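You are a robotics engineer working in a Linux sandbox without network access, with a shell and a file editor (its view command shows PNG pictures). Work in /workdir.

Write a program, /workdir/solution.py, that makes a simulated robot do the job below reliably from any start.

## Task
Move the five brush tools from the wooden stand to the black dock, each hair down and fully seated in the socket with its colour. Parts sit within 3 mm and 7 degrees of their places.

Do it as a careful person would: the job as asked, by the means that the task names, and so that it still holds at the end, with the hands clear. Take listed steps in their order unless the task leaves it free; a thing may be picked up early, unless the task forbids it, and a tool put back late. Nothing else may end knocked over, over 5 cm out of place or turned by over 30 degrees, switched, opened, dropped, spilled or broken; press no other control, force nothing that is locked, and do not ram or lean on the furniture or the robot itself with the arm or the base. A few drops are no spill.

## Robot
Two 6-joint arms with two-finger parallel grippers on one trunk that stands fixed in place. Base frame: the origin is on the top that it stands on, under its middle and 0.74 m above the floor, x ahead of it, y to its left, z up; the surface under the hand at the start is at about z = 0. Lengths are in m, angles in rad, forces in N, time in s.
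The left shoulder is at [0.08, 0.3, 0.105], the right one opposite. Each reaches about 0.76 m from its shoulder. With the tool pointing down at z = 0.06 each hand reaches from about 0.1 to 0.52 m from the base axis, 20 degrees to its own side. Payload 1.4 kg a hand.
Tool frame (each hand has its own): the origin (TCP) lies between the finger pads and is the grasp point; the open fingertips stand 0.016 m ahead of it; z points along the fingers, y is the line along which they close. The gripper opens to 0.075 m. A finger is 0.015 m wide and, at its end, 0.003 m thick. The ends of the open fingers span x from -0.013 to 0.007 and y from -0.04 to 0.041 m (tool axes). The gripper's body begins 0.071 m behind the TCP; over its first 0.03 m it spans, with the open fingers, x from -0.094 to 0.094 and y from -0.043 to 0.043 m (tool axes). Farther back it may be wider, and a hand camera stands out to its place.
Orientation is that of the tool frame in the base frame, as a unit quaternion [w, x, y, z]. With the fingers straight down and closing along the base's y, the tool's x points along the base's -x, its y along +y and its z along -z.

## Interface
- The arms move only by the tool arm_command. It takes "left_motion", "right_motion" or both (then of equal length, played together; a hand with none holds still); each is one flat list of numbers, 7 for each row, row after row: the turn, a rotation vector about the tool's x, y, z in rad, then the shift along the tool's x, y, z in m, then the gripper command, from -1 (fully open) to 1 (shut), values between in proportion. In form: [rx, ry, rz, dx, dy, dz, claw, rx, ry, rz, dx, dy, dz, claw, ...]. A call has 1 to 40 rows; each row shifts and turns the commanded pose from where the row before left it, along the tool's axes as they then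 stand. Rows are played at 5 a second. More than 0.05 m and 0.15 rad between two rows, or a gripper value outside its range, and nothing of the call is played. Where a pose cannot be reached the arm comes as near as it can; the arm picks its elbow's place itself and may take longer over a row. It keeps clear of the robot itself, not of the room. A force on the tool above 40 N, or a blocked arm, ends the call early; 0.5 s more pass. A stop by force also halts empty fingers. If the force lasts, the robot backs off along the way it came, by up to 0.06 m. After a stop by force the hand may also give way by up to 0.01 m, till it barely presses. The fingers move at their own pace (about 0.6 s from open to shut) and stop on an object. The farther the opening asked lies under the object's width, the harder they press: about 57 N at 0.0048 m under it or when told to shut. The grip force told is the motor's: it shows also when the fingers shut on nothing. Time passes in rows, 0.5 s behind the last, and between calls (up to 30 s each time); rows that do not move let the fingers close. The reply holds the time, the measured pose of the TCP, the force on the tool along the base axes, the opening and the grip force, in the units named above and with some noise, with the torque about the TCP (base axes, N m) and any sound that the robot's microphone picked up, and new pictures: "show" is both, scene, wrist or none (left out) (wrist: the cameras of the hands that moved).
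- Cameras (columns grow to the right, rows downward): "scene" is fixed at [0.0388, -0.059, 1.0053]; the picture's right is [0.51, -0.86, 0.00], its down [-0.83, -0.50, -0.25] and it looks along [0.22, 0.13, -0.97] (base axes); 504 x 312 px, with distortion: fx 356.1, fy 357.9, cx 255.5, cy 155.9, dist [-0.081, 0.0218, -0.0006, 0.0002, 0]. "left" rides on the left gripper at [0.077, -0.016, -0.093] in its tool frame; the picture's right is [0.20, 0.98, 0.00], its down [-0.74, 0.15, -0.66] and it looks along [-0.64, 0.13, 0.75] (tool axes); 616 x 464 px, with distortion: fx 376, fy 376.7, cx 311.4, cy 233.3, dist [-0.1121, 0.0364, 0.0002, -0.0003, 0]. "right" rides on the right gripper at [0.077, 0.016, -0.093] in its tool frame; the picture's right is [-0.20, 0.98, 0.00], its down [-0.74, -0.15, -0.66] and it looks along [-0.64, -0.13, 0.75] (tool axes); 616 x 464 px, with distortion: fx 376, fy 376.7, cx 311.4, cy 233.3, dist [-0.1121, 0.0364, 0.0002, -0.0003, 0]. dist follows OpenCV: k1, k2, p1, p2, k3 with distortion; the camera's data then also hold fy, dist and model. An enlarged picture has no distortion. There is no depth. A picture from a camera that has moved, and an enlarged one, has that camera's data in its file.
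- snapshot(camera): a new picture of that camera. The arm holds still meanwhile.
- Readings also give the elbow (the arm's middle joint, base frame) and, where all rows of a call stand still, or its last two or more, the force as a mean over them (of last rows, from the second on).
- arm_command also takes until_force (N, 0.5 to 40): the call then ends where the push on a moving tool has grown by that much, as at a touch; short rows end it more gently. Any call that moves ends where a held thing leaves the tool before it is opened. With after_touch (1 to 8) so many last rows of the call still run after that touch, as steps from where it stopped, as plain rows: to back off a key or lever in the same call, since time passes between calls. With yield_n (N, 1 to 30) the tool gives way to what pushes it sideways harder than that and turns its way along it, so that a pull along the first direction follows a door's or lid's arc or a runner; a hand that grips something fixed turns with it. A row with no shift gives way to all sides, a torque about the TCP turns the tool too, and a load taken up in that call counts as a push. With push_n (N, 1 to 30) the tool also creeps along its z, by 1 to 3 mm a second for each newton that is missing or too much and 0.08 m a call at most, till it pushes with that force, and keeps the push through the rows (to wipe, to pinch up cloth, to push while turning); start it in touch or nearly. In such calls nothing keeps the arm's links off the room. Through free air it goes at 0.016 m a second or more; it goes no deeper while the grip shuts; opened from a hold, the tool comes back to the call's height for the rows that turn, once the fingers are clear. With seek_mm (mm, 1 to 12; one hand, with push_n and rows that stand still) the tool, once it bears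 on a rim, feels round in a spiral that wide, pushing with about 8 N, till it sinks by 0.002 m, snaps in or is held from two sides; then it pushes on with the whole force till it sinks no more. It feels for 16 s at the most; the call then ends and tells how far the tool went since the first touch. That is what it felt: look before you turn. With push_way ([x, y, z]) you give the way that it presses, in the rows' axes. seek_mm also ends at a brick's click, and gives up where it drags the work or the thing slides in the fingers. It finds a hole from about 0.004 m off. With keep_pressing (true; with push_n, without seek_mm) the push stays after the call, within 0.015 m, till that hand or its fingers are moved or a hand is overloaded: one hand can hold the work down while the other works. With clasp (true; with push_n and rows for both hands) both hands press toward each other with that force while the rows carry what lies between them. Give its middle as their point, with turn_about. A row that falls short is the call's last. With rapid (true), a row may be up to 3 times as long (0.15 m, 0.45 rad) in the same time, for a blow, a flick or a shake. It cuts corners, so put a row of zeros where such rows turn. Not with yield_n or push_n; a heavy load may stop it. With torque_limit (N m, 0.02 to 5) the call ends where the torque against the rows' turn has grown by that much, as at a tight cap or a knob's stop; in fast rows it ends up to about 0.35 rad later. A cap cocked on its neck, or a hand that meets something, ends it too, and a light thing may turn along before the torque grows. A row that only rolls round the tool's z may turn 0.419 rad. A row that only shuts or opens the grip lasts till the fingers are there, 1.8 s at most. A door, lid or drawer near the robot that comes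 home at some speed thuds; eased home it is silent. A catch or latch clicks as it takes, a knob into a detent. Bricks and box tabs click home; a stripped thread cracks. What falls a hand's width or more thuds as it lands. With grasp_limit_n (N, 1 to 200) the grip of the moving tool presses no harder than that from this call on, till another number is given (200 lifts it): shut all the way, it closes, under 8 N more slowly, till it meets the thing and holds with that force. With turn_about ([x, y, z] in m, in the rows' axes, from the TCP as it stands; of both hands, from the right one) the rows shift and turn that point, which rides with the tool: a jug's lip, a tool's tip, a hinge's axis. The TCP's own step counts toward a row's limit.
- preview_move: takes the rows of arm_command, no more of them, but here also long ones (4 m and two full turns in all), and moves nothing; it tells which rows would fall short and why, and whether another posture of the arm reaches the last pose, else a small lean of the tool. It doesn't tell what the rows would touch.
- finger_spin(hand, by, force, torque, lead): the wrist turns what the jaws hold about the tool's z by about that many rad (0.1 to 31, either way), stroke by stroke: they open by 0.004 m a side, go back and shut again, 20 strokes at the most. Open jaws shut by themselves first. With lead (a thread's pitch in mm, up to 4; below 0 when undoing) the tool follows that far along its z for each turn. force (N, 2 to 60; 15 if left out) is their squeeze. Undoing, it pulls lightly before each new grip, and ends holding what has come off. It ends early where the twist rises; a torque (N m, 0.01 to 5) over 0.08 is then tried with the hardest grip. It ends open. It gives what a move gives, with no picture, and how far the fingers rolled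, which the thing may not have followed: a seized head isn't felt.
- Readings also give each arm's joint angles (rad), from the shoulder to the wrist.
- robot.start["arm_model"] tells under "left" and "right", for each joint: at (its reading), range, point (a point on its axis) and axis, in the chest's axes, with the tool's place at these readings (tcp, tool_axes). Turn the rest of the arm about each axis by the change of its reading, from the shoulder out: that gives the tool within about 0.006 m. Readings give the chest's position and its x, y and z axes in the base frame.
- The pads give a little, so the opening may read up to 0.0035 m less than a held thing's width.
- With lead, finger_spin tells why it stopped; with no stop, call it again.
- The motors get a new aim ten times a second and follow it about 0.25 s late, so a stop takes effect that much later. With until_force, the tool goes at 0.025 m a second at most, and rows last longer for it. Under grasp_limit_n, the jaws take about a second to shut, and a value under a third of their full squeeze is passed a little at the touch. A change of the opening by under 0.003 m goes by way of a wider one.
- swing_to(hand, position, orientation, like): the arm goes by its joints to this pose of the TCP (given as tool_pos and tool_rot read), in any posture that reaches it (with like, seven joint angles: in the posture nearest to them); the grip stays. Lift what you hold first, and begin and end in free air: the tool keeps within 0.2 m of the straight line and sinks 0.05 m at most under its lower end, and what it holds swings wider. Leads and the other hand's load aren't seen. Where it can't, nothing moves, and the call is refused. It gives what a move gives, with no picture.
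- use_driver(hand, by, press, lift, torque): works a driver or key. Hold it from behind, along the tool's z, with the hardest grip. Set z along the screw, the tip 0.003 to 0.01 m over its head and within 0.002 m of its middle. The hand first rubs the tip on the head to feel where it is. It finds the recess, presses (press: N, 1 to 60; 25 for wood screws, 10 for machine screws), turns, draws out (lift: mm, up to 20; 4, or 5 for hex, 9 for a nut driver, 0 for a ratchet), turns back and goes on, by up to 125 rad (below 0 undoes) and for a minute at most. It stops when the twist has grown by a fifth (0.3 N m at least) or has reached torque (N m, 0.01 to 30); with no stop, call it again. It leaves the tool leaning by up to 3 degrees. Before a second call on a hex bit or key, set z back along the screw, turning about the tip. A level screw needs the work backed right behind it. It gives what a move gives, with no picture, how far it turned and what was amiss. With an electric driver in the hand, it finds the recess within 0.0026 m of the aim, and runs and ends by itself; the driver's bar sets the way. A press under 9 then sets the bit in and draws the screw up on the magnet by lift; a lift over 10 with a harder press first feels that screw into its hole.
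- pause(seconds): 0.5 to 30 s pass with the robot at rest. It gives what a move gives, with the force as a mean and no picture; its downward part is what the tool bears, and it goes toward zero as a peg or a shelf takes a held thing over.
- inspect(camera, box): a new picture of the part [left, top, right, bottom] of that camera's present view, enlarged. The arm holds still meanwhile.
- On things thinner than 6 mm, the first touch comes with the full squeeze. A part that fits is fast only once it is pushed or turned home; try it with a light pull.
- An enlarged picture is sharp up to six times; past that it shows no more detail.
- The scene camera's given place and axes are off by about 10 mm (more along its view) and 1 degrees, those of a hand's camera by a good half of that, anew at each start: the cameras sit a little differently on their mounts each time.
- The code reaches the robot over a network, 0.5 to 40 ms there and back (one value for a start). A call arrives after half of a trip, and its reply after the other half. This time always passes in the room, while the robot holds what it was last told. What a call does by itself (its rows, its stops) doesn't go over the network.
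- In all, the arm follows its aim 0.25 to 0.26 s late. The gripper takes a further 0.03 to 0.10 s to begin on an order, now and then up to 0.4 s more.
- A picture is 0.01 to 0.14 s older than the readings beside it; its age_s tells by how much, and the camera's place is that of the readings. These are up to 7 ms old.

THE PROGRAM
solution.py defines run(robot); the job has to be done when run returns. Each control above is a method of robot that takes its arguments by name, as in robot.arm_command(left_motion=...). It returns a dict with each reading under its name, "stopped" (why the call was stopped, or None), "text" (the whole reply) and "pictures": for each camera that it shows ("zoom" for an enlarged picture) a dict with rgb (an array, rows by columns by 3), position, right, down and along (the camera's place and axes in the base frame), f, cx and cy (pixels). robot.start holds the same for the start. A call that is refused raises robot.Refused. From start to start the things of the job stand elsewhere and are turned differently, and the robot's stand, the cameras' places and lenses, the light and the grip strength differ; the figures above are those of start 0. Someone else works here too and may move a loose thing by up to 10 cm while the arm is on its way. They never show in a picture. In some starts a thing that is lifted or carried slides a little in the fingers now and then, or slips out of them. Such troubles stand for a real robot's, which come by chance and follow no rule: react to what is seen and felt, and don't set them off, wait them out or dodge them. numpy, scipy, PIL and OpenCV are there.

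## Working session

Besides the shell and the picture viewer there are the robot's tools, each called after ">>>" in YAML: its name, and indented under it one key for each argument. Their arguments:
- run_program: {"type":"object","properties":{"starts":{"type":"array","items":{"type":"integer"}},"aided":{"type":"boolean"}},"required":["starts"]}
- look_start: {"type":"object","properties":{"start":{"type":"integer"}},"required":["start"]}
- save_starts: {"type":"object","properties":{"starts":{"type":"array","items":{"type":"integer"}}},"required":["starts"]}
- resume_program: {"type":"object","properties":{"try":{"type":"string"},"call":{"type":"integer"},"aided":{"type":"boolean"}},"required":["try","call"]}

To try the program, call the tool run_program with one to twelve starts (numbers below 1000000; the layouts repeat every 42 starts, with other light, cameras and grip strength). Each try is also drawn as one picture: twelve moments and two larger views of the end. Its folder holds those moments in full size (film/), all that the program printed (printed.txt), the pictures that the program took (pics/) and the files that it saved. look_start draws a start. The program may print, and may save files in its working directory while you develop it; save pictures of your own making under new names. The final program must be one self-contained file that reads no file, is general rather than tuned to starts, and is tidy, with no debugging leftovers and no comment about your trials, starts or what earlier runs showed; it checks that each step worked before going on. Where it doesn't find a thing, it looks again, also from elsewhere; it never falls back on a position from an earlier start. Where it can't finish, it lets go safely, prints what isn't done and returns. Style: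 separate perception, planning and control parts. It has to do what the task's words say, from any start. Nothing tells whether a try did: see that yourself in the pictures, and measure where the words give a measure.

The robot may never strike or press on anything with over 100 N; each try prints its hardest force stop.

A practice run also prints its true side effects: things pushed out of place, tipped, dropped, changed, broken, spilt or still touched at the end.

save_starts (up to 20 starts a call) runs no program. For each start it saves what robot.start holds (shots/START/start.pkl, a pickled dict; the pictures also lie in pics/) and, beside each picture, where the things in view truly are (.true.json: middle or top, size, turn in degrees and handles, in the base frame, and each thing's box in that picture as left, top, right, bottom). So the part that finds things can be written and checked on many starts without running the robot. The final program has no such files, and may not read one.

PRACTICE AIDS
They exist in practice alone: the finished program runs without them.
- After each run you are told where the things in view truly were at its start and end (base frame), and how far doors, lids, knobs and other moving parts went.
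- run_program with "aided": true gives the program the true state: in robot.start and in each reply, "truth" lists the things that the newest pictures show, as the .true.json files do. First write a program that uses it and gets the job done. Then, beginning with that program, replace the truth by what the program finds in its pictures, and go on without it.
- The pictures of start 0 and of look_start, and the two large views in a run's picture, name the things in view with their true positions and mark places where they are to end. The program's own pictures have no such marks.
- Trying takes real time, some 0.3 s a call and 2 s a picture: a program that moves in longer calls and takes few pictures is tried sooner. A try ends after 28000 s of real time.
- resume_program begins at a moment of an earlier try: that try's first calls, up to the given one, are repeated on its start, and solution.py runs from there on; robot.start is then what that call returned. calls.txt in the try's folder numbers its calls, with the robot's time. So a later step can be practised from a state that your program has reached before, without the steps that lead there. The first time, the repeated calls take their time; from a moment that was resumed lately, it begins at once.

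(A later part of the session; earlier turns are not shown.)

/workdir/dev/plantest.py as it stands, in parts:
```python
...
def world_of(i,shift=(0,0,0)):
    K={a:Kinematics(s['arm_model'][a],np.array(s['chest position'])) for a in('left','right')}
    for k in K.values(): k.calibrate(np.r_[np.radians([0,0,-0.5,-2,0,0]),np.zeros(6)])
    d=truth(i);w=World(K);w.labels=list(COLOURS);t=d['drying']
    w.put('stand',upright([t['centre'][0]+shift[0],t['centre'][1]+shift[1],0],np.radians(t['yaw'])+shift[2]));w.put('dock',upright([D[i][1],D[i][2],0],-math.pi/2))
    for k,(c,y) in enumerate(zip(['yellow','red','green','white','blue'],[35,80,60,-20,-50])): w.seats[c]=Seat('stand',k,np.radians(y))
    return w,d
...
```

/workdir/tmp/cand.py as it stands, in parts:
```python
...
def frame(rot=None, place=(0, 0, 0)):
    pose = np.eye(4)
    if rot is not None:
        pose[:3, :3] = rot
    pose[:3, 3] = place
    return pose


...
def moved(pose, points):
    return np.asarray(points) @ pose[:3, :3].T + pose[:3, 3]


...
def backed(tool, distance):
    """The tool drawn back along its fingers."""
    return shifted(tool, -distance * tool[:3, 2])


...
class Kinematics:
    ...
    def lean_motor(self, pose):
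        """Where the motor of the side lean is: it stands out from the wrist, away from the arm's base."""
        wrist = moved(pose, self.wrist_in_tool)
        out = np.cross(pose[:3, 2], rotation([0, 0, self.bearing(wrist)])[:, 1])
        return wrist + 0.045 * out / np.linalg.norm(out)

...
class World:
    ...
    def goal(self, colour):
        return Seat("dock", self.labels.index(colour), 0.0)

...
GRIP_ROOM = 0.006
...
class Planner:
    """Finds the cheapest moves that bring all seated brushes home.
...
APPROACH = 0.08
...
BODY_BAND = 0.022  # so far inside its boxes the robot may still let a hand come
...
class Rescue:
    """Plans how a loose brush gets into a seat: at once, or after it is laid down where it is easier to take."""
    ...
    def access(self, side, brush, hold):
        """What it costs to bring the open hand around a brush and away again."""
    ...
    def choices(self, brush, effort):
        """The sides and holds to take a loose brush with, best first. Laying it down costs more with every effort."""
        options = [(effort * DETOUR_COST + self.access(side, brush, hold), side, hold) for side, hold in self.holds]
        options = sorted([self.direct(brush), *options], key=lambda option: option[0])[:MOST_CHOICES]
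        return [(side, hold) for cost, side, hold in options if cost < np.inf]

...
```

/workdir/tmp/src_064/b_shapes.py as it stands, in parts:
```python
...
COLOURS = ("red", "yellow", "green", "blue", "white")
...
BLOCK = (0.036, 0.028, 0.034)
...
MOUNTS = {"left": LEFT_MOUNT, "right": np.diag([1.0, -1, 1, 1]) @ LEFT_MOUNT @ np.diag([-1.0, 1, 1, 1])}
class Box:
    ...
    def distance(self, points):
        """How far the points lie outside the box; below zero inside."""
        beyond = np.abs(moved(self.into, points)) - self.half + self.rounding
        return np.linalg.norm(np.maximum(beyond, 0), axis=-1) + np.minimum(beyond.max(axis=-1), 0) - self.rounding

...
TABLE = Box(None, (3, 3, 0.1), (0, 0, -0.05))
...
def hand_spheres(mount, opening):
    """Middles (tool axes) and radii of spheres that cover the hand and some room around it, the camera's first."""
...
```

```bash
cd /workdir; cat src/a_geometry.py; sed -n 1,161p src/f_planning.py
```

```text
# ---------------------------------------------------------------- geometry

def rotation(vector):
    """Rotation matrix of a rotation vector."""
    return cv2.Rodrigues(np.asarray(vector, float))[0]


def rotation_vector(matrix):
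    return Rotation.from_matrix(matrix[:3, :3]).as_rotvec()


def frame(rot=None, place=(0, 0, 0)):
    pose = np.eye(4)
    if rot is not None:
        pose[:3, :3] = rot
    pose[:3, 3] = place
    return pose


def upright(place, yaw):
    return frame(rotation([0, 0, yaw]), place)


def inverse(pose):
    return frame(pose[:3, :3].T, -pose[:3, :3].T @ pose[:3, 3])


def moved(pose, points):
    return np.asarray(points) @ pose[:3, :3].T + pose[:3, 3]


def shifted(pose, shift):
    return frame(pose[:3, :3], pose[:3, 3] + shift)


def raised(pose, height):
    return shifted(pose, [0, 0, height])


def backed(tool, distance):
    """The tool drawn back along its fingers."""
    return shifted(tool, -distance * tool[:3, 2])


def nudged(pose, step):
    """The pose turned by step[:3] and shifted by step[3:], in its own axes."""
    return pose @ frame(rotation(step[:3]), step[3:])


def turned(pose, vector, pivot):
    """The pose turned by a rotation vector in base axes about a point."""
    rot = rotation(vector)
    return frame(rot, pivot - rot @ pivot) @ pose


def offset(start, end):
    """The step that nudges start into end."""
    relative = inverse(start) @ end
    return np.r_[rotation_vector(relative), relative[:3, 3]]


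def gap(one, other):
    """Distance and angle between two poses."""
    step = offset(one, other)
    return np.linalg.norm(step[3:]), np.linalg.norm(step[:3])


def yaw_of(pose):
    return math.atan2(pose[1, 0], pose[0, 0])


def lean_of(pose):
    return math.acos(min(1.0, pose[2, 2]))


def wrapped(angle, period=2 * math.pi):
    return (angle + period / 2) % period - period / 2


def hand_pose(place, heading, tilt):
    """Fingers down, leaning by tilt so that they point toward the heading."""
    return frame(rotation([0, 0, heading]) @ rotation([0, -tilt, 0]) @ np.diag([-1.0, 1, -1]), place)


def heading_of(tool):
    """The level direction away from the hand's camera, across the line along which the fingers close."""
    return np.cross(tool[:3, 1], (0, 0, 1))


class Kinematics:
    """One arm: a base yaw, three parallel pitch joints, a side lean and a roll.

    It truly stands off its readings by self.errors: six of the joints, then a turn and a shift of its base.
    """

    JOINTS = [0, 1, 3, 4, 5, 6]
    CAMERA = (0.077, 0, -0.093)

    def __init__(self, model, chest):
        self.rest = np.array(model["at"])[self.JOINTS]
        self.low, self.high = np.array(model["range"])[self.JOINTS].T
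        self.points = np.array(model["point"])[self.JOINTS] + chest
        self.axes = np.array(model["axis"])[self.JOINTS]
        self.axes /= np.linalg.norm(self.axes, axis=1)[:, None]
        self.twists = np.zeros((6, 4, 4))
        self.twists[:, :3, :3] = np.cross(np.eye(3), self.axes[:, None])
        self.twists[:, :3, 3] = np.cross(self.points, self.axes)
        left, _, right = np.linalg.svd(np.array(model["tool_axes"]).T)
        self.tool = frame(left @ right, np.array(model["tcp"]) + chest)
        self.base = self.points[0]
        self.wrist = self.points[5] + self.axes[5] * ((self.points[4] - self.points[5]) @ self.axes[5])
        self.wrist_in_tool = moved(inverse(self.tool), self.wrist)
        self.shoulder = (np.linalg.norm((self.points[1] - self.base)[:2]), self.points[1][2])
        self.lengths = np.linalg.norm(np.diff([*self.points[1:4], self.wrist], axis=0), axis=1)
        self.signs = np.sign([self.axes[0][2], *self.axes[1:4, 1], self.axes[4][0], -self.axes[5][2]])
        self.zero = self.rest - self.signs * self._angles(self.tool)
        self.calibrate(np.zeros(12))

    def calibrate(self, errors):
        self.errors, self.into = errors, inverse(self.footing(errors))

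    def footing(self, errors):
        return shifted(turned(np.eye(4), errors[6:9], self.base), errors[9:])

    def _angles(self, pose):
        wrist = pose[:3, :3] @ self.wrist_in_tool + pose[:3, 3]
        dx, dy = wrist[0] - self.base[0], wrist[1] - self.base[1]
        yaw = math.atan2(dy, dx)
        cos, sin = math.cos(yaw), math.sin(yaw)
        rot = np.array([[cos, sin, 0], [-sin, cos, 0], [0, 0, 1]]) @ pose[:3, :3]
        pitch = math.atan2(rot[0, 2], -rot[2, 2])
        side = math.asin(max(-1.0, min(1.0, rot[1, 2])))
        roll = math.atan2(rot[1, 0], rot[1, 1])
        upper, fore, last = self.lengths
        out = math.hypot(dx, dy) - self.shoulder[0] - last * math.sin(pitch)
        up = wrist[2] - self.shoulder[1] + last * math.cos(pitch)
        bend = (out * out + up * up - upper * upper - fore * fore) / (2 * upper * fore)
        if abs(bend) > 1:
            return None
        bend = math.acos(bend)
        rise = math.atan2(up, out) + math.atan2(fore * math.sin(bend), upper + fore * math.cos(bend))
        return np.array([yaw, -rise, bend, rise - bend - pitch, side, roll])

    def solve(self, pose):
        """Joint angles of a pose, regardless of their limits; None beyond the arm's length."""
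        angles = self._angles(pose)
        return None if angles is None else self.zero + self.signs * angles

    def pose_at(self, joints):
        """The tool's pose at these joint angles, or its poses at many sets of them."""
        pose = np.eye(4)
        for twist, turn in zip(self.twists, (joints - self.rest).T[..., None, None]):
            pose = pose @ (np.eye(4) + np.sin(turn) * twist + (1 - np.cos(turn)) * (twist @ twist))
        return pose @ self.tool

    def true_pose(self, joints, errors=None):
        """Where the tool truly is at these joint readings."""
        errors = self.errors if errors is None else errors
        return self.footing(errors) @ self.pose_at(joints + errors[:6])

    def joints_for(self, pose):
        """What the joints read when the tool truly is at the pose."""
        joints = self.solve(self.into @ pose)
        return None if joints is None else joints - self.errors[:6]

    def wrist_room(self, x, y):
        """How far a wrist at this place keeps from its own base, the robot's pole and the line between them."""
        return np.minimum(np.minimum(np.hypot(x - self.base[0], y - self.base[1]) - 0.035, np.hypot(x, y) - 0.085), x - 0.05)

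    def margin(self, pose):
        """How far, in rad, a true pose keeps from the joint limits, a stretched elbow and the robot's body."""
        joints = self.joints_for(pose)
        if joints is None:
            return -1.0
        bend = (joints[2] + self.errors[2] - self.zero[2]) * self.signs[2]
        wrist, camera = moved(pose, (self.wrist_in_tool, self.CAMERA))[:, :2]
        room = min(self.wrist_room(*wrist), np.hypot(*camera) - 0.07)
        return min((joints - self.low).min(), (self.high - joints).min(), (bend - 0.3) / 2.5, 3 * room)

    def lean_motor(self, pose):
        """Where the motor of the side lean is: it stands out from the wrist, away from the arm's base."""
        wrist = moved(pose, self.wrist_in_tool)
        out = np.cross(pose[:3, 2], rotation([0, 0, self.bearing(wrist)])[:, 1])
        return wrist + 0.045 * out / np.linalg.norm(out)

    def bearing(self, point):
        return math.atan2(point[1] - self.base[1], point[0] - self.base[0])

    def within_reach(self, pose, pivot, most, margin=0.025):
        """The pose, leaning back toward the arm's base about pivot by as little as gives it this margin.

        If no lean does, it is the one that comes nearest, or None if that is not near.
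        """
        bearing, least, nearest = self.bearing(pivot), margin - 0.03, None
        for lean in np.arange(0, most + 1e-6, 0.015):
            leaning = turned(pose, [lean * math.sin(bearing), -lean * math.cos(bearing), 0], pivot)
            room = self.margin(leaning)
            if room >= margin:
                return leaning
            if room > least + 0.002:
                least, nearest = room, leaning
        return nearest
# ---------------------------------------------------------------- planning: which hand moves which brush

GRIP_HEIGHT = 0.022
GRIP_ROOM = 0.006
TILTS = np.radians(np.arange(10, 61, 5))
STEEP = 0.85  # beyond this tilt the hand's camera hangs so low that it needs room beside the fixtures
HOVER = BRUSH_DROP + 0.012
ENTRY = TENON[2] + 0.005
HIDDEN_COST = 0.6

Move = namedtuple("Move", "colour side grip target")


def grip_pose(quarter, tilt):
    """The tool in a brush's frame. Even quarters close across the block's short side."""
    return hand_pose((0, 0, GRIP_HEIGHT), quarter * math.pi / 2, tilt)


def tilt_of(grip):
    """How far a grip leans; above zero the hand's camera goes down toward the hair."""
    return math.atan2(-grip[2, 0], -grip[2, 2])


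def on_block(grip):
    return grip[2, 3] > -TENON[2]


def can_seat(grip):
    """Whether a grip is square on the block and lets the hand's camera see the whole brush."""
    return on_block(grip) and np.abs(grip[:2, 1]).max() > 0.995 and -0.2 < tilt_of(grip) < 1.25


def grip_across(grip):
    return int(abs(grip[0, 1]) > abs(grip[1, 1]))


def grip_width(across):
    return BLOCK[1 - across]


def squared(load, face):
    """A brush's pose in tool axes once the pads have brought a face of it, given by its normal, flat between them."""
    load = turned(load, Rotation.align_vectors([(0, 1, 0)], [load[:3, :3] @ face])[0].as_rotvec(), np.zeros(3))
    return shifted(load, (0, -load[1, 3], 0))


def over_seat(kinematics, seat_pose, grip, height, margin=0.025, most_lean=0.2):
    """The tool's pose for a brush at some height over a seat, or None if that is out of reach.

    The brush may lean about the place where it passes the opening: a little, and more once its tenon is out.
    """
    pivot = seat_pose[:3, 3] + (0, 0, max(height - BRUSH_DROP, -0.004))
    most = np.interp(height, (ENTRY, ENTRY + 0.03), (0.05, most_lean))
    return kinematics.within_reach(raised(seat_pose, height) @ grip, pivot, most, margin)


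class Planner:
    """Finds the cheapest moves that bring all seated brushes home.

    A brush that no single grip can bring to its socket is set down on the way, in a free hole or
    socket, and gripped anew there by either hand.
    """

    def __init__(self, world, mounts, barred):
        self.world, self.mounts, self.barred = world, mounts, barred
        self.colours = list(world.seats)
        self.grips = list(itertools.product(mounts, range(4), TILTS))
        self.hands = {(side, across): hand_spheres(mounts[side], grip_width(across) + 2 * GRIP_ROOM)
                      for side in mounts for across in (0, 1)}
        self.goals = [world.goal(colour) for colour in self.colours]
        self.seats = list(world.seats.values()) + [Seat("dock", index, 0.0) for index in range(5)]
        self.seats += [Seat("stand", index, yaw) for index in range(5) for yaw in np.radians(np.arange(0, 180, 15))]
        self.taken = list(world.seats.values()) + self.goals
        self.blocks = [world.room_of(seat) for seat in self.taken]
        self.fixed = [box.placed(world.pose(name))
                      for name, shape in (("stand", stand_shape()), ("dock", dock_shape(COLOURS))) for box in shape.boxes]
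        self.fixed += [TABLE, *world.robot_boxes()]
        self.loose = world.loose_boxes()
        table = np.array([[self.stance(seat, side, grip_pose(quarter, tilt)) for side, quarter, tilt in self.grips]
                          for seat in self.seats])
        self.costs, self.hindered, self.hidden = table[..., 0], table[..., 1].astype(int), table[..., 2].astype(int)
        self.known = {}

    def stance(self, seat, side, grip, least_margin=0.05):
        """What a grip at a seat costs, and as bits which taken seats would be in the hand's way and in its view."""
        kinematics, pose, across = self.world.kinematics[side], self.world.seat_pose(seat), grip_across(grip)
        margin = min(kinematics.margin(raised(pose, height) @ grip) for height in (ENTRY, 0))
        if margin < least_margin or over_seat(kinematics, pose, grip, HOVER, least_margin + 0.03, 0.1) is None:
            return np.inf, 0, 0
        middles, radii = self.hands[side, across]
        middles = moved(pose @ grip, middles)
        room = np.min([box.distance(middles) for box in self.fixed], axis=0) - radii
        if room.min() < 0:
            return np.inf, 0, 0
        hindered = sum(1 << bit for bit, (other, box) in enumerate(zip(self.taken, self.blocks))
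                       if other[:2] == seat[:2] or (box.distance(middles) < radii).any())
        sight = np.linspace(middles[0], moved(pose, grip[:3, 3]), 8)
        hidden = sum(1 << bit for bit, box in enumerate(self.blocks) if box.distance(sight).min() < 0)
        tilt = tilt_of(grip)
        cost = 0.7 * max(0.0, tilt - 0.4) ** 2 + 0.1 * abs(tilt - 0.35) + 2.0 * max(0.0, 0.16 - margin)
        cost += 2.0 * any((box.distance(middles) < radii).any() for box in self.loose)
        cost += 3.0 * (tilt > STEEP) * ramp(room[0], 0.03, 0.0)
        return cost + 0.5 * self.barred.count((seat[:2], side, across)), hindered, hidden

    def refuge(self, colour, side, grip, least_margin):
        """The cost of the best free seat for a brush that is held with this grip, and that seat or None."""
        options, present = [(np.inf, None)], (1 << len(self.colours)) - 1
        for seat, turn in itertools.product(self.seats[len(self.colours):], (0, math.pi)) if can_seat(grip) else ():
            seat = seat._replace(yaw=seat.yaw + turn)
            cost, hindered, hidden = self.stance(seat, side, grip, least_margin)
            if not hindered & present:
                detour = (seat[:2] != self.world.goal(colour)[:2]) + 0.3 * (seat.fixture == "dock")
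                options.append((cost + detour + HIDDEN_COST * bool(hidden & present), seat))
        return min(options, key=lambda option: option[0])

    def costs_among(self, present):
        """The costs of all grips at all seats, with brushes in the seats that the bits of present tell."""
        return np.where(self.hindered & present, np.inf, self.costs + HIDDEN_COST * (self.hidden & present > 0))

    def route(self, brush, done):
        """Cost and first move of one brush's way home, when the brushes in done are home already."""
        count = len(self.colours)
        present = sum(1 << (other + count * (other in done)) for other in range(count) if other != brush)
        costs = self.costs_among(present).reshape(len(self.seats), -1, 2, 2, len(TILTS))
        halves, costs = costs.argmin(axis=2), costs.min(axis=2)
        both = (costs[:, None] + costs[None]).reshape(len(self.seats), len(self.seats), -1)
        steps = 1 + both.min(axis=2)
        goal = count + self.goals[brush].index
        rest = np.where(np.arange(len(self.seats)) == goal, 0.0, np.inf)
        for _ in range(2):
            rest[count:] = np.minimum(rest, (steps + rest).min(axis=1))[count:]
        target = (steps[brush] + rest).argmin()
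        arm, across, tilt = np.unravel_index(both[brush, target].argmin(), costs.shape[1:])
        quarter, last = (2 * halves[seat, arm, across, tilt] + across for seat in (brush, target))
        seat = self.seats[target]
        move = Move(self.colours[brush], self.grips[arm * 4 * len(TILTS)][0], grip_pose(quarter, TILTS[tilt]),
                    seat._replace(yaw=wrapped(seat.yaw + (last - quarter) * math.pi / 2)))
        return steps[brush, target] + rest[target], move

    def best(self, done):
        """Cost and first move of the best order for the rest. Leaving a brush out costs much."""
        if done not in self.known:
            options = [(20.0 * (len(self.colours) - len(done)), None)]
            for brush in set(range(len(self.colours))) - done:
                cost, move = self.route(brush, done)
                if cost < np.inf:
                    options.append((cost + self.best(done | {brush})[0], move))
            self.known[done] = min(options, key=lambda option: option[0])
        return self.known[done]

    def visit(self, colour):
        """The move that grips a brush in its seat and leaves it there, or None."""
        brush = self.colours.index(colour)
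        present = (1 << len(self.colours)) - 1 - (1 << brush)
        costs = self.costs_among(present)[brush]
        side, quarter, tilt = self.grips[costs.argmin()]
        seat = self.seats[brush]
        return Move(colour, side, grip_pose(quarter, tilt), seat) if costs.min() < np.inf else None

    def next_move(self):
        return self.best(frozenset(index for index, colour in enumerate(self.colours) if self.world.is_home(colour)))[1]
```

```bash
cd /workdir; sed -n 1,110p src/b_shapes.py; cat dev/solution_dev.py dev/dbg.py dev/sheet.py; ls runs/064_start6039/pics | tail -30; ls runs/064_start6038/pics | tail -30
```

```text
# ---------------------------------------------------------------- shapes of the things

COLOURS = ("red", "yellow", "green", "blue", "white")
SURFACES = COLOURS + ("shaded", "paint", "wood", "not wood", "dark", "any")

# A brush's frame lies under the middle of its block, x along the long side. The frames of the
# stand and the dock lie in the middle of their top faces, x along the long side.
BLOCK = (0.036, 0.028, 0.034)
TENON = (0.024, 0.016, 0.012)
BLOCK_MIDDLE = np.array([0, 0, BLOCK[2] / 2])
KNOB = 0.0036
KNOB_TOP = 0.0414
FERRULE_DROP = 0.0254
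BRUSH_DROP = 0.0635
SHAFT = 0.007
WIDEST_TUFT = 0.012

TOP = 0.082
STAND = (0.23, 0.12)
STAND_BOARD = 0.012
DOCK = (0.308, 0.056)
DOCK_PLATE = 0.012
DOCK_LEG = 0.008
DOCK_FOOT = (0.348, 0.069, 0.003)
SOCKET_PITCH = 0.058
LABEL = (0.040, 0.0128)
OPENINGS = {
    "stand": np.array([(-0.075, 0.032, 0), (0, 0.032, 0), (0.075, 0.032, 0), (-0.0375, -0.032, 0), (0.0375, -0.032, 0)]),
    "dock": np.array([(index * SOCKET_PITCH, 0, 0) for index in range(-2, 3)]),
}

FULL_OPENING = 0.075
# Outline of the finger on the +y side in tool axes, y counted from its inner face: up the inner
# edge, over the tip and down the outer edge.
FINGER_OUTLINE = np.array([
    (-0.0441, 0.0003, -0.0346), (-0.0075, -0.0003, 0.0134), (0.0030, 0.0, 0.0159),
    (0.0065, 0.0019, 0.0160), (0.0072, 0.0066, -0.0134), (0.0081, 0.0169, -0.0405)])
FINGER_ROOT = np.array([(0.009, 0.027, -0.058), (0.009, 0.0, -0.058), (-0.065, 0.0, -0.062), (-0.065, 0.027, -0.062)])
# The finger's back, which sweeps out like a sail where the hand's camera cannot see it; y is its thickness.
FINGER_BACK = np.array([(-0.0075, 0.002, 0.0134), (-0.045, 0.011, -0.031), (-0.06, 0.015, -0.04),
                        (-0.087, 0.02, -0.051), (-0.089, 0.02, -0.066)])
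# Where the left hand's camera is meant to sit on its gripper; the right one is its mirror image.
LEFT_MOUNT = frame(Rotation.from_matrix(np.array([[0.202, 0.979, 0.0], [-0.739, 0.152, -0.657],
                                                  [-0.643, 0.133, 0.754]]).T).as_matrix(), (0.0775, -0.0161, -0.0932))
MOUNTS = {"left": LEFT_MOUNT, "right": np.diag([1.0, -1, 1, 1]) @ LEFT_MOUNT @ np.diag([-1.0, 1, 1, 1])}


class Box:
    """A box of one surface, with edges rounded by some radius. Without a surface it only hides things."""

    def __init__(self, surface, size, middle, rounding=0.0, pose=None, outlined=True):
        self.surface, self.half, self.rounding, self.outlined = surface, np.array(size) / 2, rounding, outlined
        self.pose = frame(place=middle) if pose is None else pose @ frame(place=middle)
        self.into = inverse(self.pose)

    def placed(self, pose):
        return Box(self.surface, 2 * self.half, (0, 0, 0), self.rounding, pose @ self.pose, self.outlined)

    def corners(self):
        return moved(self.pose, np.array(list(itertools.product((-1, 1), repeat=3))) * self.half)

    def entry(self, eye, points):
        """Where the rays from eye to points enter the box, as a share of their length; else inf."""
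        start = moved(self.into, eye)
        rays = moved(self.into, points) - start
        rays[np.abs(rays) < 1e-9] = 1e-9
        half = self.half - 0.4 * self.rounding
        one, other = (-half - start) / rays, (half - start) / rays
        near, far = np.minimum(one, other).max(axis=-1), np.maximum(one, other).min(axis=-1)
        return np.where((near < far) & (far > 0), near, np.inf)

    def distance(self, points):
        """How far the points lie outside the box; below zero inside."""
        beyond = np.abs(moved(self.into, points)) - self.half + self.rounding
        return np.linalg.norm(np.maximum(beyond, 0), axis=-1) + np.minimum(beyond.max(axis=-1), 0) - self.rounding

    def outline(self, eye):
        """Its silhouette from eye, as (start, end, outward, surface) lines."""
        start = moved(self.into, eye)
        core = self.half - self.rounding
        for axis, one, other in itertools.product(range(3), (-1, 1), (-1, 1)):
            first, second = (axis + 1) % 3, (axis + 2) % 3
            if (one * start[first] > self.half[first]) == (other * start[second] > self.half[second]):
                continue
            corner, along = np.zeros(3), np.eye(3)[axis]
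            corner[[first, second]] = one * core[first], other * core[second]
            outward = np.cross(along, corner - start)
            outward *= np.sign(outward @ corner) / np.linalg.norm(outward)
            corner += self.rounding * outward
            yield (moved(self.pose, corner - core[axis] * along), moved(self.pose, corner + core[axis] * along),
                   self.pose[:3, :3] @ outward, self.surface)


TABLE = Box(None, (3, 3, 0.1), (0, 0, -0.05))


class Shape:
    """What a camera sees of a thing: boxes, lines drawn on their faces, and spots of known surface."""

    def __init__(self, boxes=(), lines=(), spots=()):
        self.boxes, self.lines, self.spots = list(boxes), list(lines), list(spots)

    def placed(self, pose):
        rot = pose[:3, :3]
        return Shape([box.placed(pose) for box in self.boxes],
                     [(moved(pose, start), moved(pose, end), rot @ outward, surface, rot @ normal)
                      for start, end, outward, surface, normal in self.lines],
                     [(moved(pose, point), surface) for point, surface in self.spots])

    def __add__(self, other):
import sys
sys.path.insert(0,'/workdir/dev')
from dbg import run
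"""Dev wrapper: runs src with logging to dbg.txt, overlays and a record of all replies."""
import P,traceback,functools,os
from P import *
LOG=[];REC=[];CUR={'n':0,'t':0,'pic':None}
def log(*a): LOG.append('[%d %.0f] '%(CUR['n'],CUR['t'])+' '.join(map(str,a)))
class Proxy:
    def __init__(s,r):
        s.r=r;s.start=dict(r.start);s.Refused=r.Refused;s.start['pictures']=dict(s.start.get('pictures',{}))
        for a in('left','right'):
            if a not in s.start['pictures']: s.start['pictures'][a]=r.snapshot(camera=a)['pictures'][a]
        REC.append(('start',{},s.start))
    def __getattr__(s,n):
        def f(**k):
            rep=getattr(s.r,n)(**k);CUR['n']+=1;CUR['t']=rep.get('t',CUR['t']);REC.append((n,k,rep))
            if rep.get('stopped'): log('STOPPED',rep['stopped'])
            snd=[l for l in rep.get('text','').split('\n') if 'sound' in l.lower() or 'hear' in l.lower()]
            if snd: log('SOUND',snd)
            return rep
        return f
def wrap(owner,name,after=None,before=None):
    if not hasattr(owner,name): return
    f=getattr(owner,name)
    def g(*a,**k):
        if before: before(*a,**k)
        try: r=f(*a,**k)
        except P.Setback as e:
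            if not hasattr(e,'logged'): e.logged=1;log('SETBACK in',name,':',e)
            raise
        if after: after(r,*a,**k)
        return r
    setattr(owner,name,g)
def overlay(p,shape,others):
    if not SAVE: return
    p._im=draw(p,[shape],others,1.0,im=getattr(p,'_im',None));cv2.imwrite('o%03d.jpg'%CUR['n'],p._im)
SAVE=True
def a_fix(r,p,shape,guess,others,*a): log('  fixture %.2f %d'%(r.share,r.count),fmt(offset(guess,r.pose)));p._im=None;overlay(p,shape.placed(r.pose),others);FIX.append((CUR['n'],p.pose,p.hidden.astype(bool),shape,guess,others,tuple(r)))
HELD=[];FIX=[]
def a_held(r,p,c,tool,guess,others):
    tr=[(x['centre'],x['tilt']) for x in REC[-1][2].get('truth',[]) if x['name'].startswith(c)]
    log('  held',fmt(offset(tool,r@inverse(guess)@tool)),'lean %.1f'%np.degrees(lean_of(r)),tr)
    HELD.append((CUR['n'],c,inverse(tool)@p.pose,tool,inverse(tool)@guess,CUR.get('G')))
wrap(P.Job,'grasp',after=lambda r,job,arm,*a:CUR.update(G=arm.load))
def a_block(r,p,c,guess,others,*a):
    if not CUR.get('quiet'): log('  block',c,'%.2f %d'%(r.share,r.count),fmt(offset(guess,r.pose)))
def b_rb(*a): CUR['quiet']=1
def a_rb(r,*a): CUR['quiet']=0;log('  blocks',{c:(int(i),round(np.degrees(f)%180)) for c,(i,f) in r.items()})
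def a_play(r,arm,cmds,**k): log('    play',arm.side[0],len(cmds),'z %.4f'%arm.pose[2,3],'lag',fmt(np.r_[offset(arm.command,arm.read_pose)[:3],arm.read_pose[:3,3]-arm.command[:3,3]]),arm.reading('wrist_force'),arm.opening,k or '')
def a_settle(r,arm,pose,point=(0,0,0),*a,**k): log('  settled',np.round((moved(arm.pose,point)-moved(pose,point))*1e3,1),'%.1f'%np.degrees(gap(arm.pose,pose)[1]))
wrap(P,'locate_fixture',a_fix);wrap(P,'locate_held',a_held);wrap(P,'locate_block',a_block);wrap(P,'read_blocks',a_rb,b_rb)
wrap(P,'locate_mount',lambda r,d,m,o:log('  mount %.2f'%r.share,fmt(offset(m,r.pose))))
wrap(P,'search_table',lambda r,*a:log('  table %.2f'%r[0],np.round(r[1][:2,3],3).tolist(),'%.0f'%np.degrees(yaw_of(r[1]))))
wrap(P,'read_labels',lambda r,*a:log('  labels',r))
wrap(P.Planner,'next_move',lambda m,*a:log('MOVE',m and (m.colour,m.side,grip_across(m.grip),round(np.degrees(math.acos(-m.grip[2,2]))),m.target.fixture,int(m.target.index))))
wrap(P.Planner,'refuge',lambda m,*a:a[-1]<0 and log('REFUGE',m))
def pz(b): return b is not None and (np.round(b[:3,3],3).tolist(),'axis',np.round(b[:3,2],2).tolist(),'xz %.2f'%b[2,0])
def tr_of(c): return [(x['centre'],x['tilt'],x['yaw']) for x in REC[-1][2].get('truth',[]) if x['name'].startswith(c)]
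def a_spot(r,ps):
    if r[0]>0.9 or len(ps)>1: log('  spot',len(ps),'%.2f'%r[0],pz(r[1]))
    if len(ps)>1: p=ps[-1].picture;p._im=None;overlay(p,head_shape(CUR.get('c','red')).placed(r[1]),ps[0].others)
wrap(P,'patches_in',lambda r,p,c,*a:CUR.update(c=c));wrap(P,'fit_brush',a_spot);wrap(P.Lookout,'find_loose',lambda r,L,c:log('FOUND',r,r and pz(L.world.loose[c]),tr_of(c)));wrap(P,'locate_loose',lambda r,p,c,*a:log('  loose',np.round(moved(r.pose,(0,0,-.011)),4).tolist(),tr_of(c)))
wrap(P.Rescue,'choices',lambda r,R,b,e:(CUR.update(R=R),r or log('TAKE None')));wrap(P.Job,'gather',before=lambda J,arm,c,h,w:log('TAKE',arm.side,(h.kind,round(np.degrees(tilt_of(h.grip))),'w %.3f cost %.2f'%(h.width,CUR['R'].access(arm.side,J.world.loose[c],h)))));wrap(P.Arm,'can_come',lambda r,*a:r or log('  refused',REC[-1][2].get('text','')[:150]))
wrap(P.Rescue,'clearing',lambda r,*a:log('CLEARING',pz(r)));wrap(P.Rescue,'way_out',lambda r,*a:log('  way out',np.round(r,3).tolist()))
wrap(P.Arm,'play',a_play);wrap(P.Arm,'settle',a_settle)
for n in('travel','head_for','aim','follow','take_hold'): wrap(P.Arm,n)
for C in(P.Job,P.Lookout):
  for n in dir(C):
    if n[0]!='_' and n not in('patches','take','take_in','over','missing','obstacles','search','clues','step','read','work','planner') and callable(getattr(C,n)): wrap(C,n,before=functools.partial(lambda n,*a,**k:log(n.upper(),*[x for x in a if isinstance(x,(str,int))]),n))
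def run(robot):
    t0=time.time()
    try: P.run(Proxy(robot))
    except BaseException: log(traceback.format_exc());print(traceback.format_exc()[-110:])
    finally:
        open('dbg.txt','w').write('\n'.join(LOG)+'\n')
        for n,k,r in REC:
            for p in r.get('pictures',{}).values(): p['rgb']=np.asarray(p['rgb'],np.uint8)
        pickle.dump(REC,open('rec.pkl','wb'));pickle.dump(HELD,open('held.pkl','wb'));pickle.dump([(*x[:2],np.packbits(x[2]),*x[3:]) for x in FIX],open('fix.pkl','wb'));print('real %.0f s'%(time.time()-t0),'setbacks',sum('SETBACK' in l for l in LOG))
import cv2,numpy as np,sys
run,out,cols,*ns=sys.argv[1:];cols=int(cols);ims=[]
for n in ns:
    im=cv2.resize(cv2.imread(f"{run}/pics/{n[:-1]}_{'left' if n[-1]=='l' else 'right'}.png"),(308,232),interpolation=cv2.INTER_AREA);cv2.putText(im,n,(4,16),0,0.55,(0,255,255),2);ims.append(im)
while len(ims)%cols: ims.append(0*ims[0])
cv2.imwrite(out,np.vstack([np.hstack(ims[i:i+cols]) for i in range(0,len(ims),cols)]))
179_right.json
179_right.png
181_right.json
181_right.png
183_right.json
183_right.png
188_left.json
188_left.png
191_left.json
191_left.png
193_left.json
193_left.png
196_right.json
196_right.png
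198_right.json
198_right.png
201_right.json
201_right.png
203_right.json
203_right.png
205_right.json
205_right.png
210_right.json
210_right.png
212_right.json
212_right.png
214_right.json
214_right.png
217_right.json
217_right.png
296_right.json
296_right.png
298_right.json
298_right.png
301_right.json
301_right.png
304_right.json
304_right.png
307_right.json
307_right.png
310_left.json
310_left.png
313_left.json
313_left.png
315_left.json
315_left.png
317_left.json
317_left.png
320_right.json
320_right.png
322_right.json
322_right.png
324_right.json
324_right.png
327_right.json
327_right.png
329_right.json
329_right.png
333_right.json
333_right.png
```

```bash
cd /workdir; sed -n 195,221p src/b_shapes.py; grep -n -A16 "def hand_spheres" src/b_shapes.py; cat > dev/foot.py <<'E'
from plantest import *
import collections
w,d=world_of(6039%42)
for c in COLOURS: w.seats[c]=w.goal(c)
del w.seats['blue']
R=Rescue(Planner(w,MOUNTS,[]),'blue')
K=w.kinematics['right'];print(K.base,K.low,K.high,K.zero,K.signs,K.lengths,K.shoulder,K.wrist_in_tool)
def why(R,side,brush,hold):
    kinematics, tool = R.world.kinematics[side], brush @ hold.grip
    if tool[2, 2] > -0.3: return 'flat'
    way = [backed(tool, share * APPROACH) for share in (0, 0.5, 1)]
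    margin = min(kinematics.margin(pose) for pose in way)
    if margin<0.04: return 'margin'
    middles, radii = hand_spheres(MOUNTS[side], hold.width + 2 * GRIP_ROOM)
    middles = np.array([[*moved(pose, middles), kinematics.lean_motor(pose)] for pose in way])
    radii = np.append(radii, 0.05)
    room = min((box.distance(middles) - radii).min() for box in R.solids)
    body = np.min([box.distance(middles) - radii for box in R.robot], axis=(0, 1))
    if room<-.005: return 'room'
    if (TABLE.distance(middles) < radii).any(): return 'table'
    if body.min() < -BODY_BAND: return 'body'
    if body[0]<-.005: return 'cam'
    return 'ok'
for q in (0,1):
  for yaw in (-41,-60,-20):
    rot=Rotation.from_euler("zyz",(q*np.pi/2,np.pi/2,np.radians(yaw))).as_matrix()
    b=frame(rot,np.array((0.12,-0.31,BLOCK[q]/2)))
    print(q,yaw,collections.Counter((side,why(R,side,b,h)) for side,h in R.holds if why(R,side,b,h)!='flat'))
    for side,h in R.choices(b,1)[:5]: print('   ',side,h.kind,np.round((b@h.grip)[:3,2],2),np.round((b@h.grip)[:3,0],2),R.access(side,b,h))
E
cd dev; time python foot.py; cd ..; python dev/sheet.py runs/064_start6039 tmp/v.png 4 179r 181r 183r 171r 169r 167r 177r 173r; python dev/sheet.py runs/064_start6038 tmp/v2.png 4 296r 298r 301r 304r 307r 320r 322r 324r
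```

```text
    """The outlines of both fingers, in tool axes, as the hand's camera at eye sees them."""
    lines = []
    for side in (-1, 1):
        outline = finger_corners(side, opening)[:len(FINGER_OUTLINE)]
        for start, end in zip(outline, outline[1:]):
            outward = np.cross(end - start, start - eye)
            outward *= np.sign(outward @ (start - outline.mean(axis=0))) / np.linalg.norm(outward)
            lines.append((start, end, outward, "dark", (eye - start) / np.linalg.norm(eye - start)))
    return Shape(lines=lines)


def finger_corners(side, opening):
    return (np.vstack([FINGER_OUTLINE, FINGER_ROOT]) + (0, opening / 2, 0)) * (1, side, 1)


def hand_spheres(mount, opening):
    """Middles (tool axes) and radii of spheres that cover the hand and some room around it, the camera's first."""
    spheres = [(*moved(mount, (0, 0, -back)), 0.024) for back in (0, 0.012)]
    spheres += [(*point, 0.016) for point in np.linspace(mount[:3, 3], (0, 0, -0.1), 5)]
    spheres += [(x, y, -0.086, 0.024) for x in (-0.08, -0.04, 0) for y in (-0.03, 0, 0.03)]
    spheres += [(-0.044, 0, z, 0.05) for z in (-0.13, -0.17)]
    for line in (np.vstack([FINGER_OUTLINE[1:], FINGER_ROOT[:2]]), FINGER_BACK, FINGER_BACK * (1, 0, 1)):
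        for start, end in zip(line, line[1:]):
            points = np.linspace(start, end, math.ceil(math.dist(start, end) / 0.01), False)
            spheres += [(x, side * (y + opening / 2), z, 0.0025) for x, y, z in points for side in (-1, 1)]
    spheres = np.array(spheres)
    return spheres[:, :3], spheres[:, 3]
210:def hand_spheres(mount, opening):
211-    """Middles (tool axes) and radii of spheres that cover the hand and some room around it, the camera's first."""
212-    spheres = [(*moved(mount, (0, 0, -back)), 0.024) for back in (0, 0.012)]
213-    spheres += [(*point, 0.016) for point in np.linspace(mount[:3, 3], (0, 0, -0.1), 5)]
214-    spheres += [(x, y, -0.086, 0.024) for x in (-0.08, -0.04, 0) for y in (-0.03, 0, 0.03)]
215-    spheres += [(-0.044, 0, z, 0.05) for z in (-0.13, -0.17)]
216-    for line in (np.vstack([FINGER_OUTLINE[1:], FINGER_ROOT[:2]]), FINGER_BACK, FINGER_BACK * (1, 0, 1)):
217-        for start, end in zip(line, line[1:]):
218-            points = np.linspace(start, end, math.ceil(math.dist(start, end) / 0.01), False)
219-            spheres += [(x, side * (y + opening / 2), z, 0.0025) for x, y, z in points for side in (-1, 1)]
220-    spheres = np.array(spheres)
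221-    return spheres[:, :3], spheres[:, 3]
[ 0.06 -0.3   0.06] [-2.58 -1.54  0.03 -1.54  0.03 -2.06] [3.02 2.06 3.05 1.54 3.11 2.06] [-0.    1.57  0.24  1.33  1.57 -0.  ] [ 1.  1.  1.  1. -1.  1.] [0.26 0.25 0.07] (np.float64(0.020000249998437525), np.float64(0.105)) [-0.04  0.   -0.17]
0 -41 Counter({('right', 'margin'): 1585, ('left', 'margin'): 1467, ('left', 'table'): 78, ('left', 'body'): 40, ('left', 'room'): 17, ('right', 'body'): 17})
0 -60 Counter({('right', 'margin'): 1594, ('left', 'margin'): 1484, ('left', 'table'): 56, ('left', 'body'): 40, ('left', 'room'): 19, ('right', 'body'): 8, ('left', 'cam'): 2, ('left', 'ok'): 1})
    left ferrule [-0.4  -0.63 -0.66] [-0.68  0.69 -0.24] 9.153009386674889
0 -20 Counter({('right', 'margin'): 1576, ('left', 'margin'): 1491, ('left', 'table'): 63, ('left', 'body'): 38, ('right', 'body'): 26, ('left', 'room'): 10})
1 -41 Counter({('right', 'margin'): 1569, ('left', 'margin'): 1473, ('left', 'table'): 111, ('left', 'room'): 22, ('right', 'body'): 22, ('right', 'table'): 15, ('left', 'body'): 2, ('right', 'cam'): 1, ('right', 'ok'): 1})
    right deep [-0.1   0.41 -0.91] [-0.18  0.89  0.42] 11.29739680470362
1 -60 Counter({('right', 'margin'): 1579, ('left', 'margin'): 1488, ('left', 'table'): 93, ('left', 'room'): 20, ('right', 'body'): 16, ('right', 'table'): 13, ('left', 'body'): 7})
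1 -20 Counter({('right', 'margin'): 1560, ('left', 'margin'): 1498, ('left', 'table'): 100, ('right', 'body'): 26, ('right', 'table'): 17, ('left', 'room'): 10, ('right', 'room'): 4, ('right', 'cam'): 1})
real	0m10.469s
user	0m10.251s
sys	0m0.158s
[ WARN:0@0.043] global loadsave.cpp:275 findDecoder imread_('runs/064_start6039/pics/171_right.png'): can't open/read file: check file path/integrity
Traceback (most recent call last):
  File "/workdir/dev/sheet.py", line 4, in <module>
    im=cv2.resize(cv2.imread(f"{run}/pics/{n[:-1]}_{'left' if n[-1]=='l' else 'right'}.png"),(308,232),interpolation=cv2.INTER_AREA);cv2.putText(im,n,(4,16),0,0.55,(0,255,255),2);ims.append(im)
cv2.error: OpenCV(4.12.0) /io/opencv/modules/imgproc/src/resize.cpp:4208: error: (-215:Assertion failed) !ssize.empty() in function 'resize'
```

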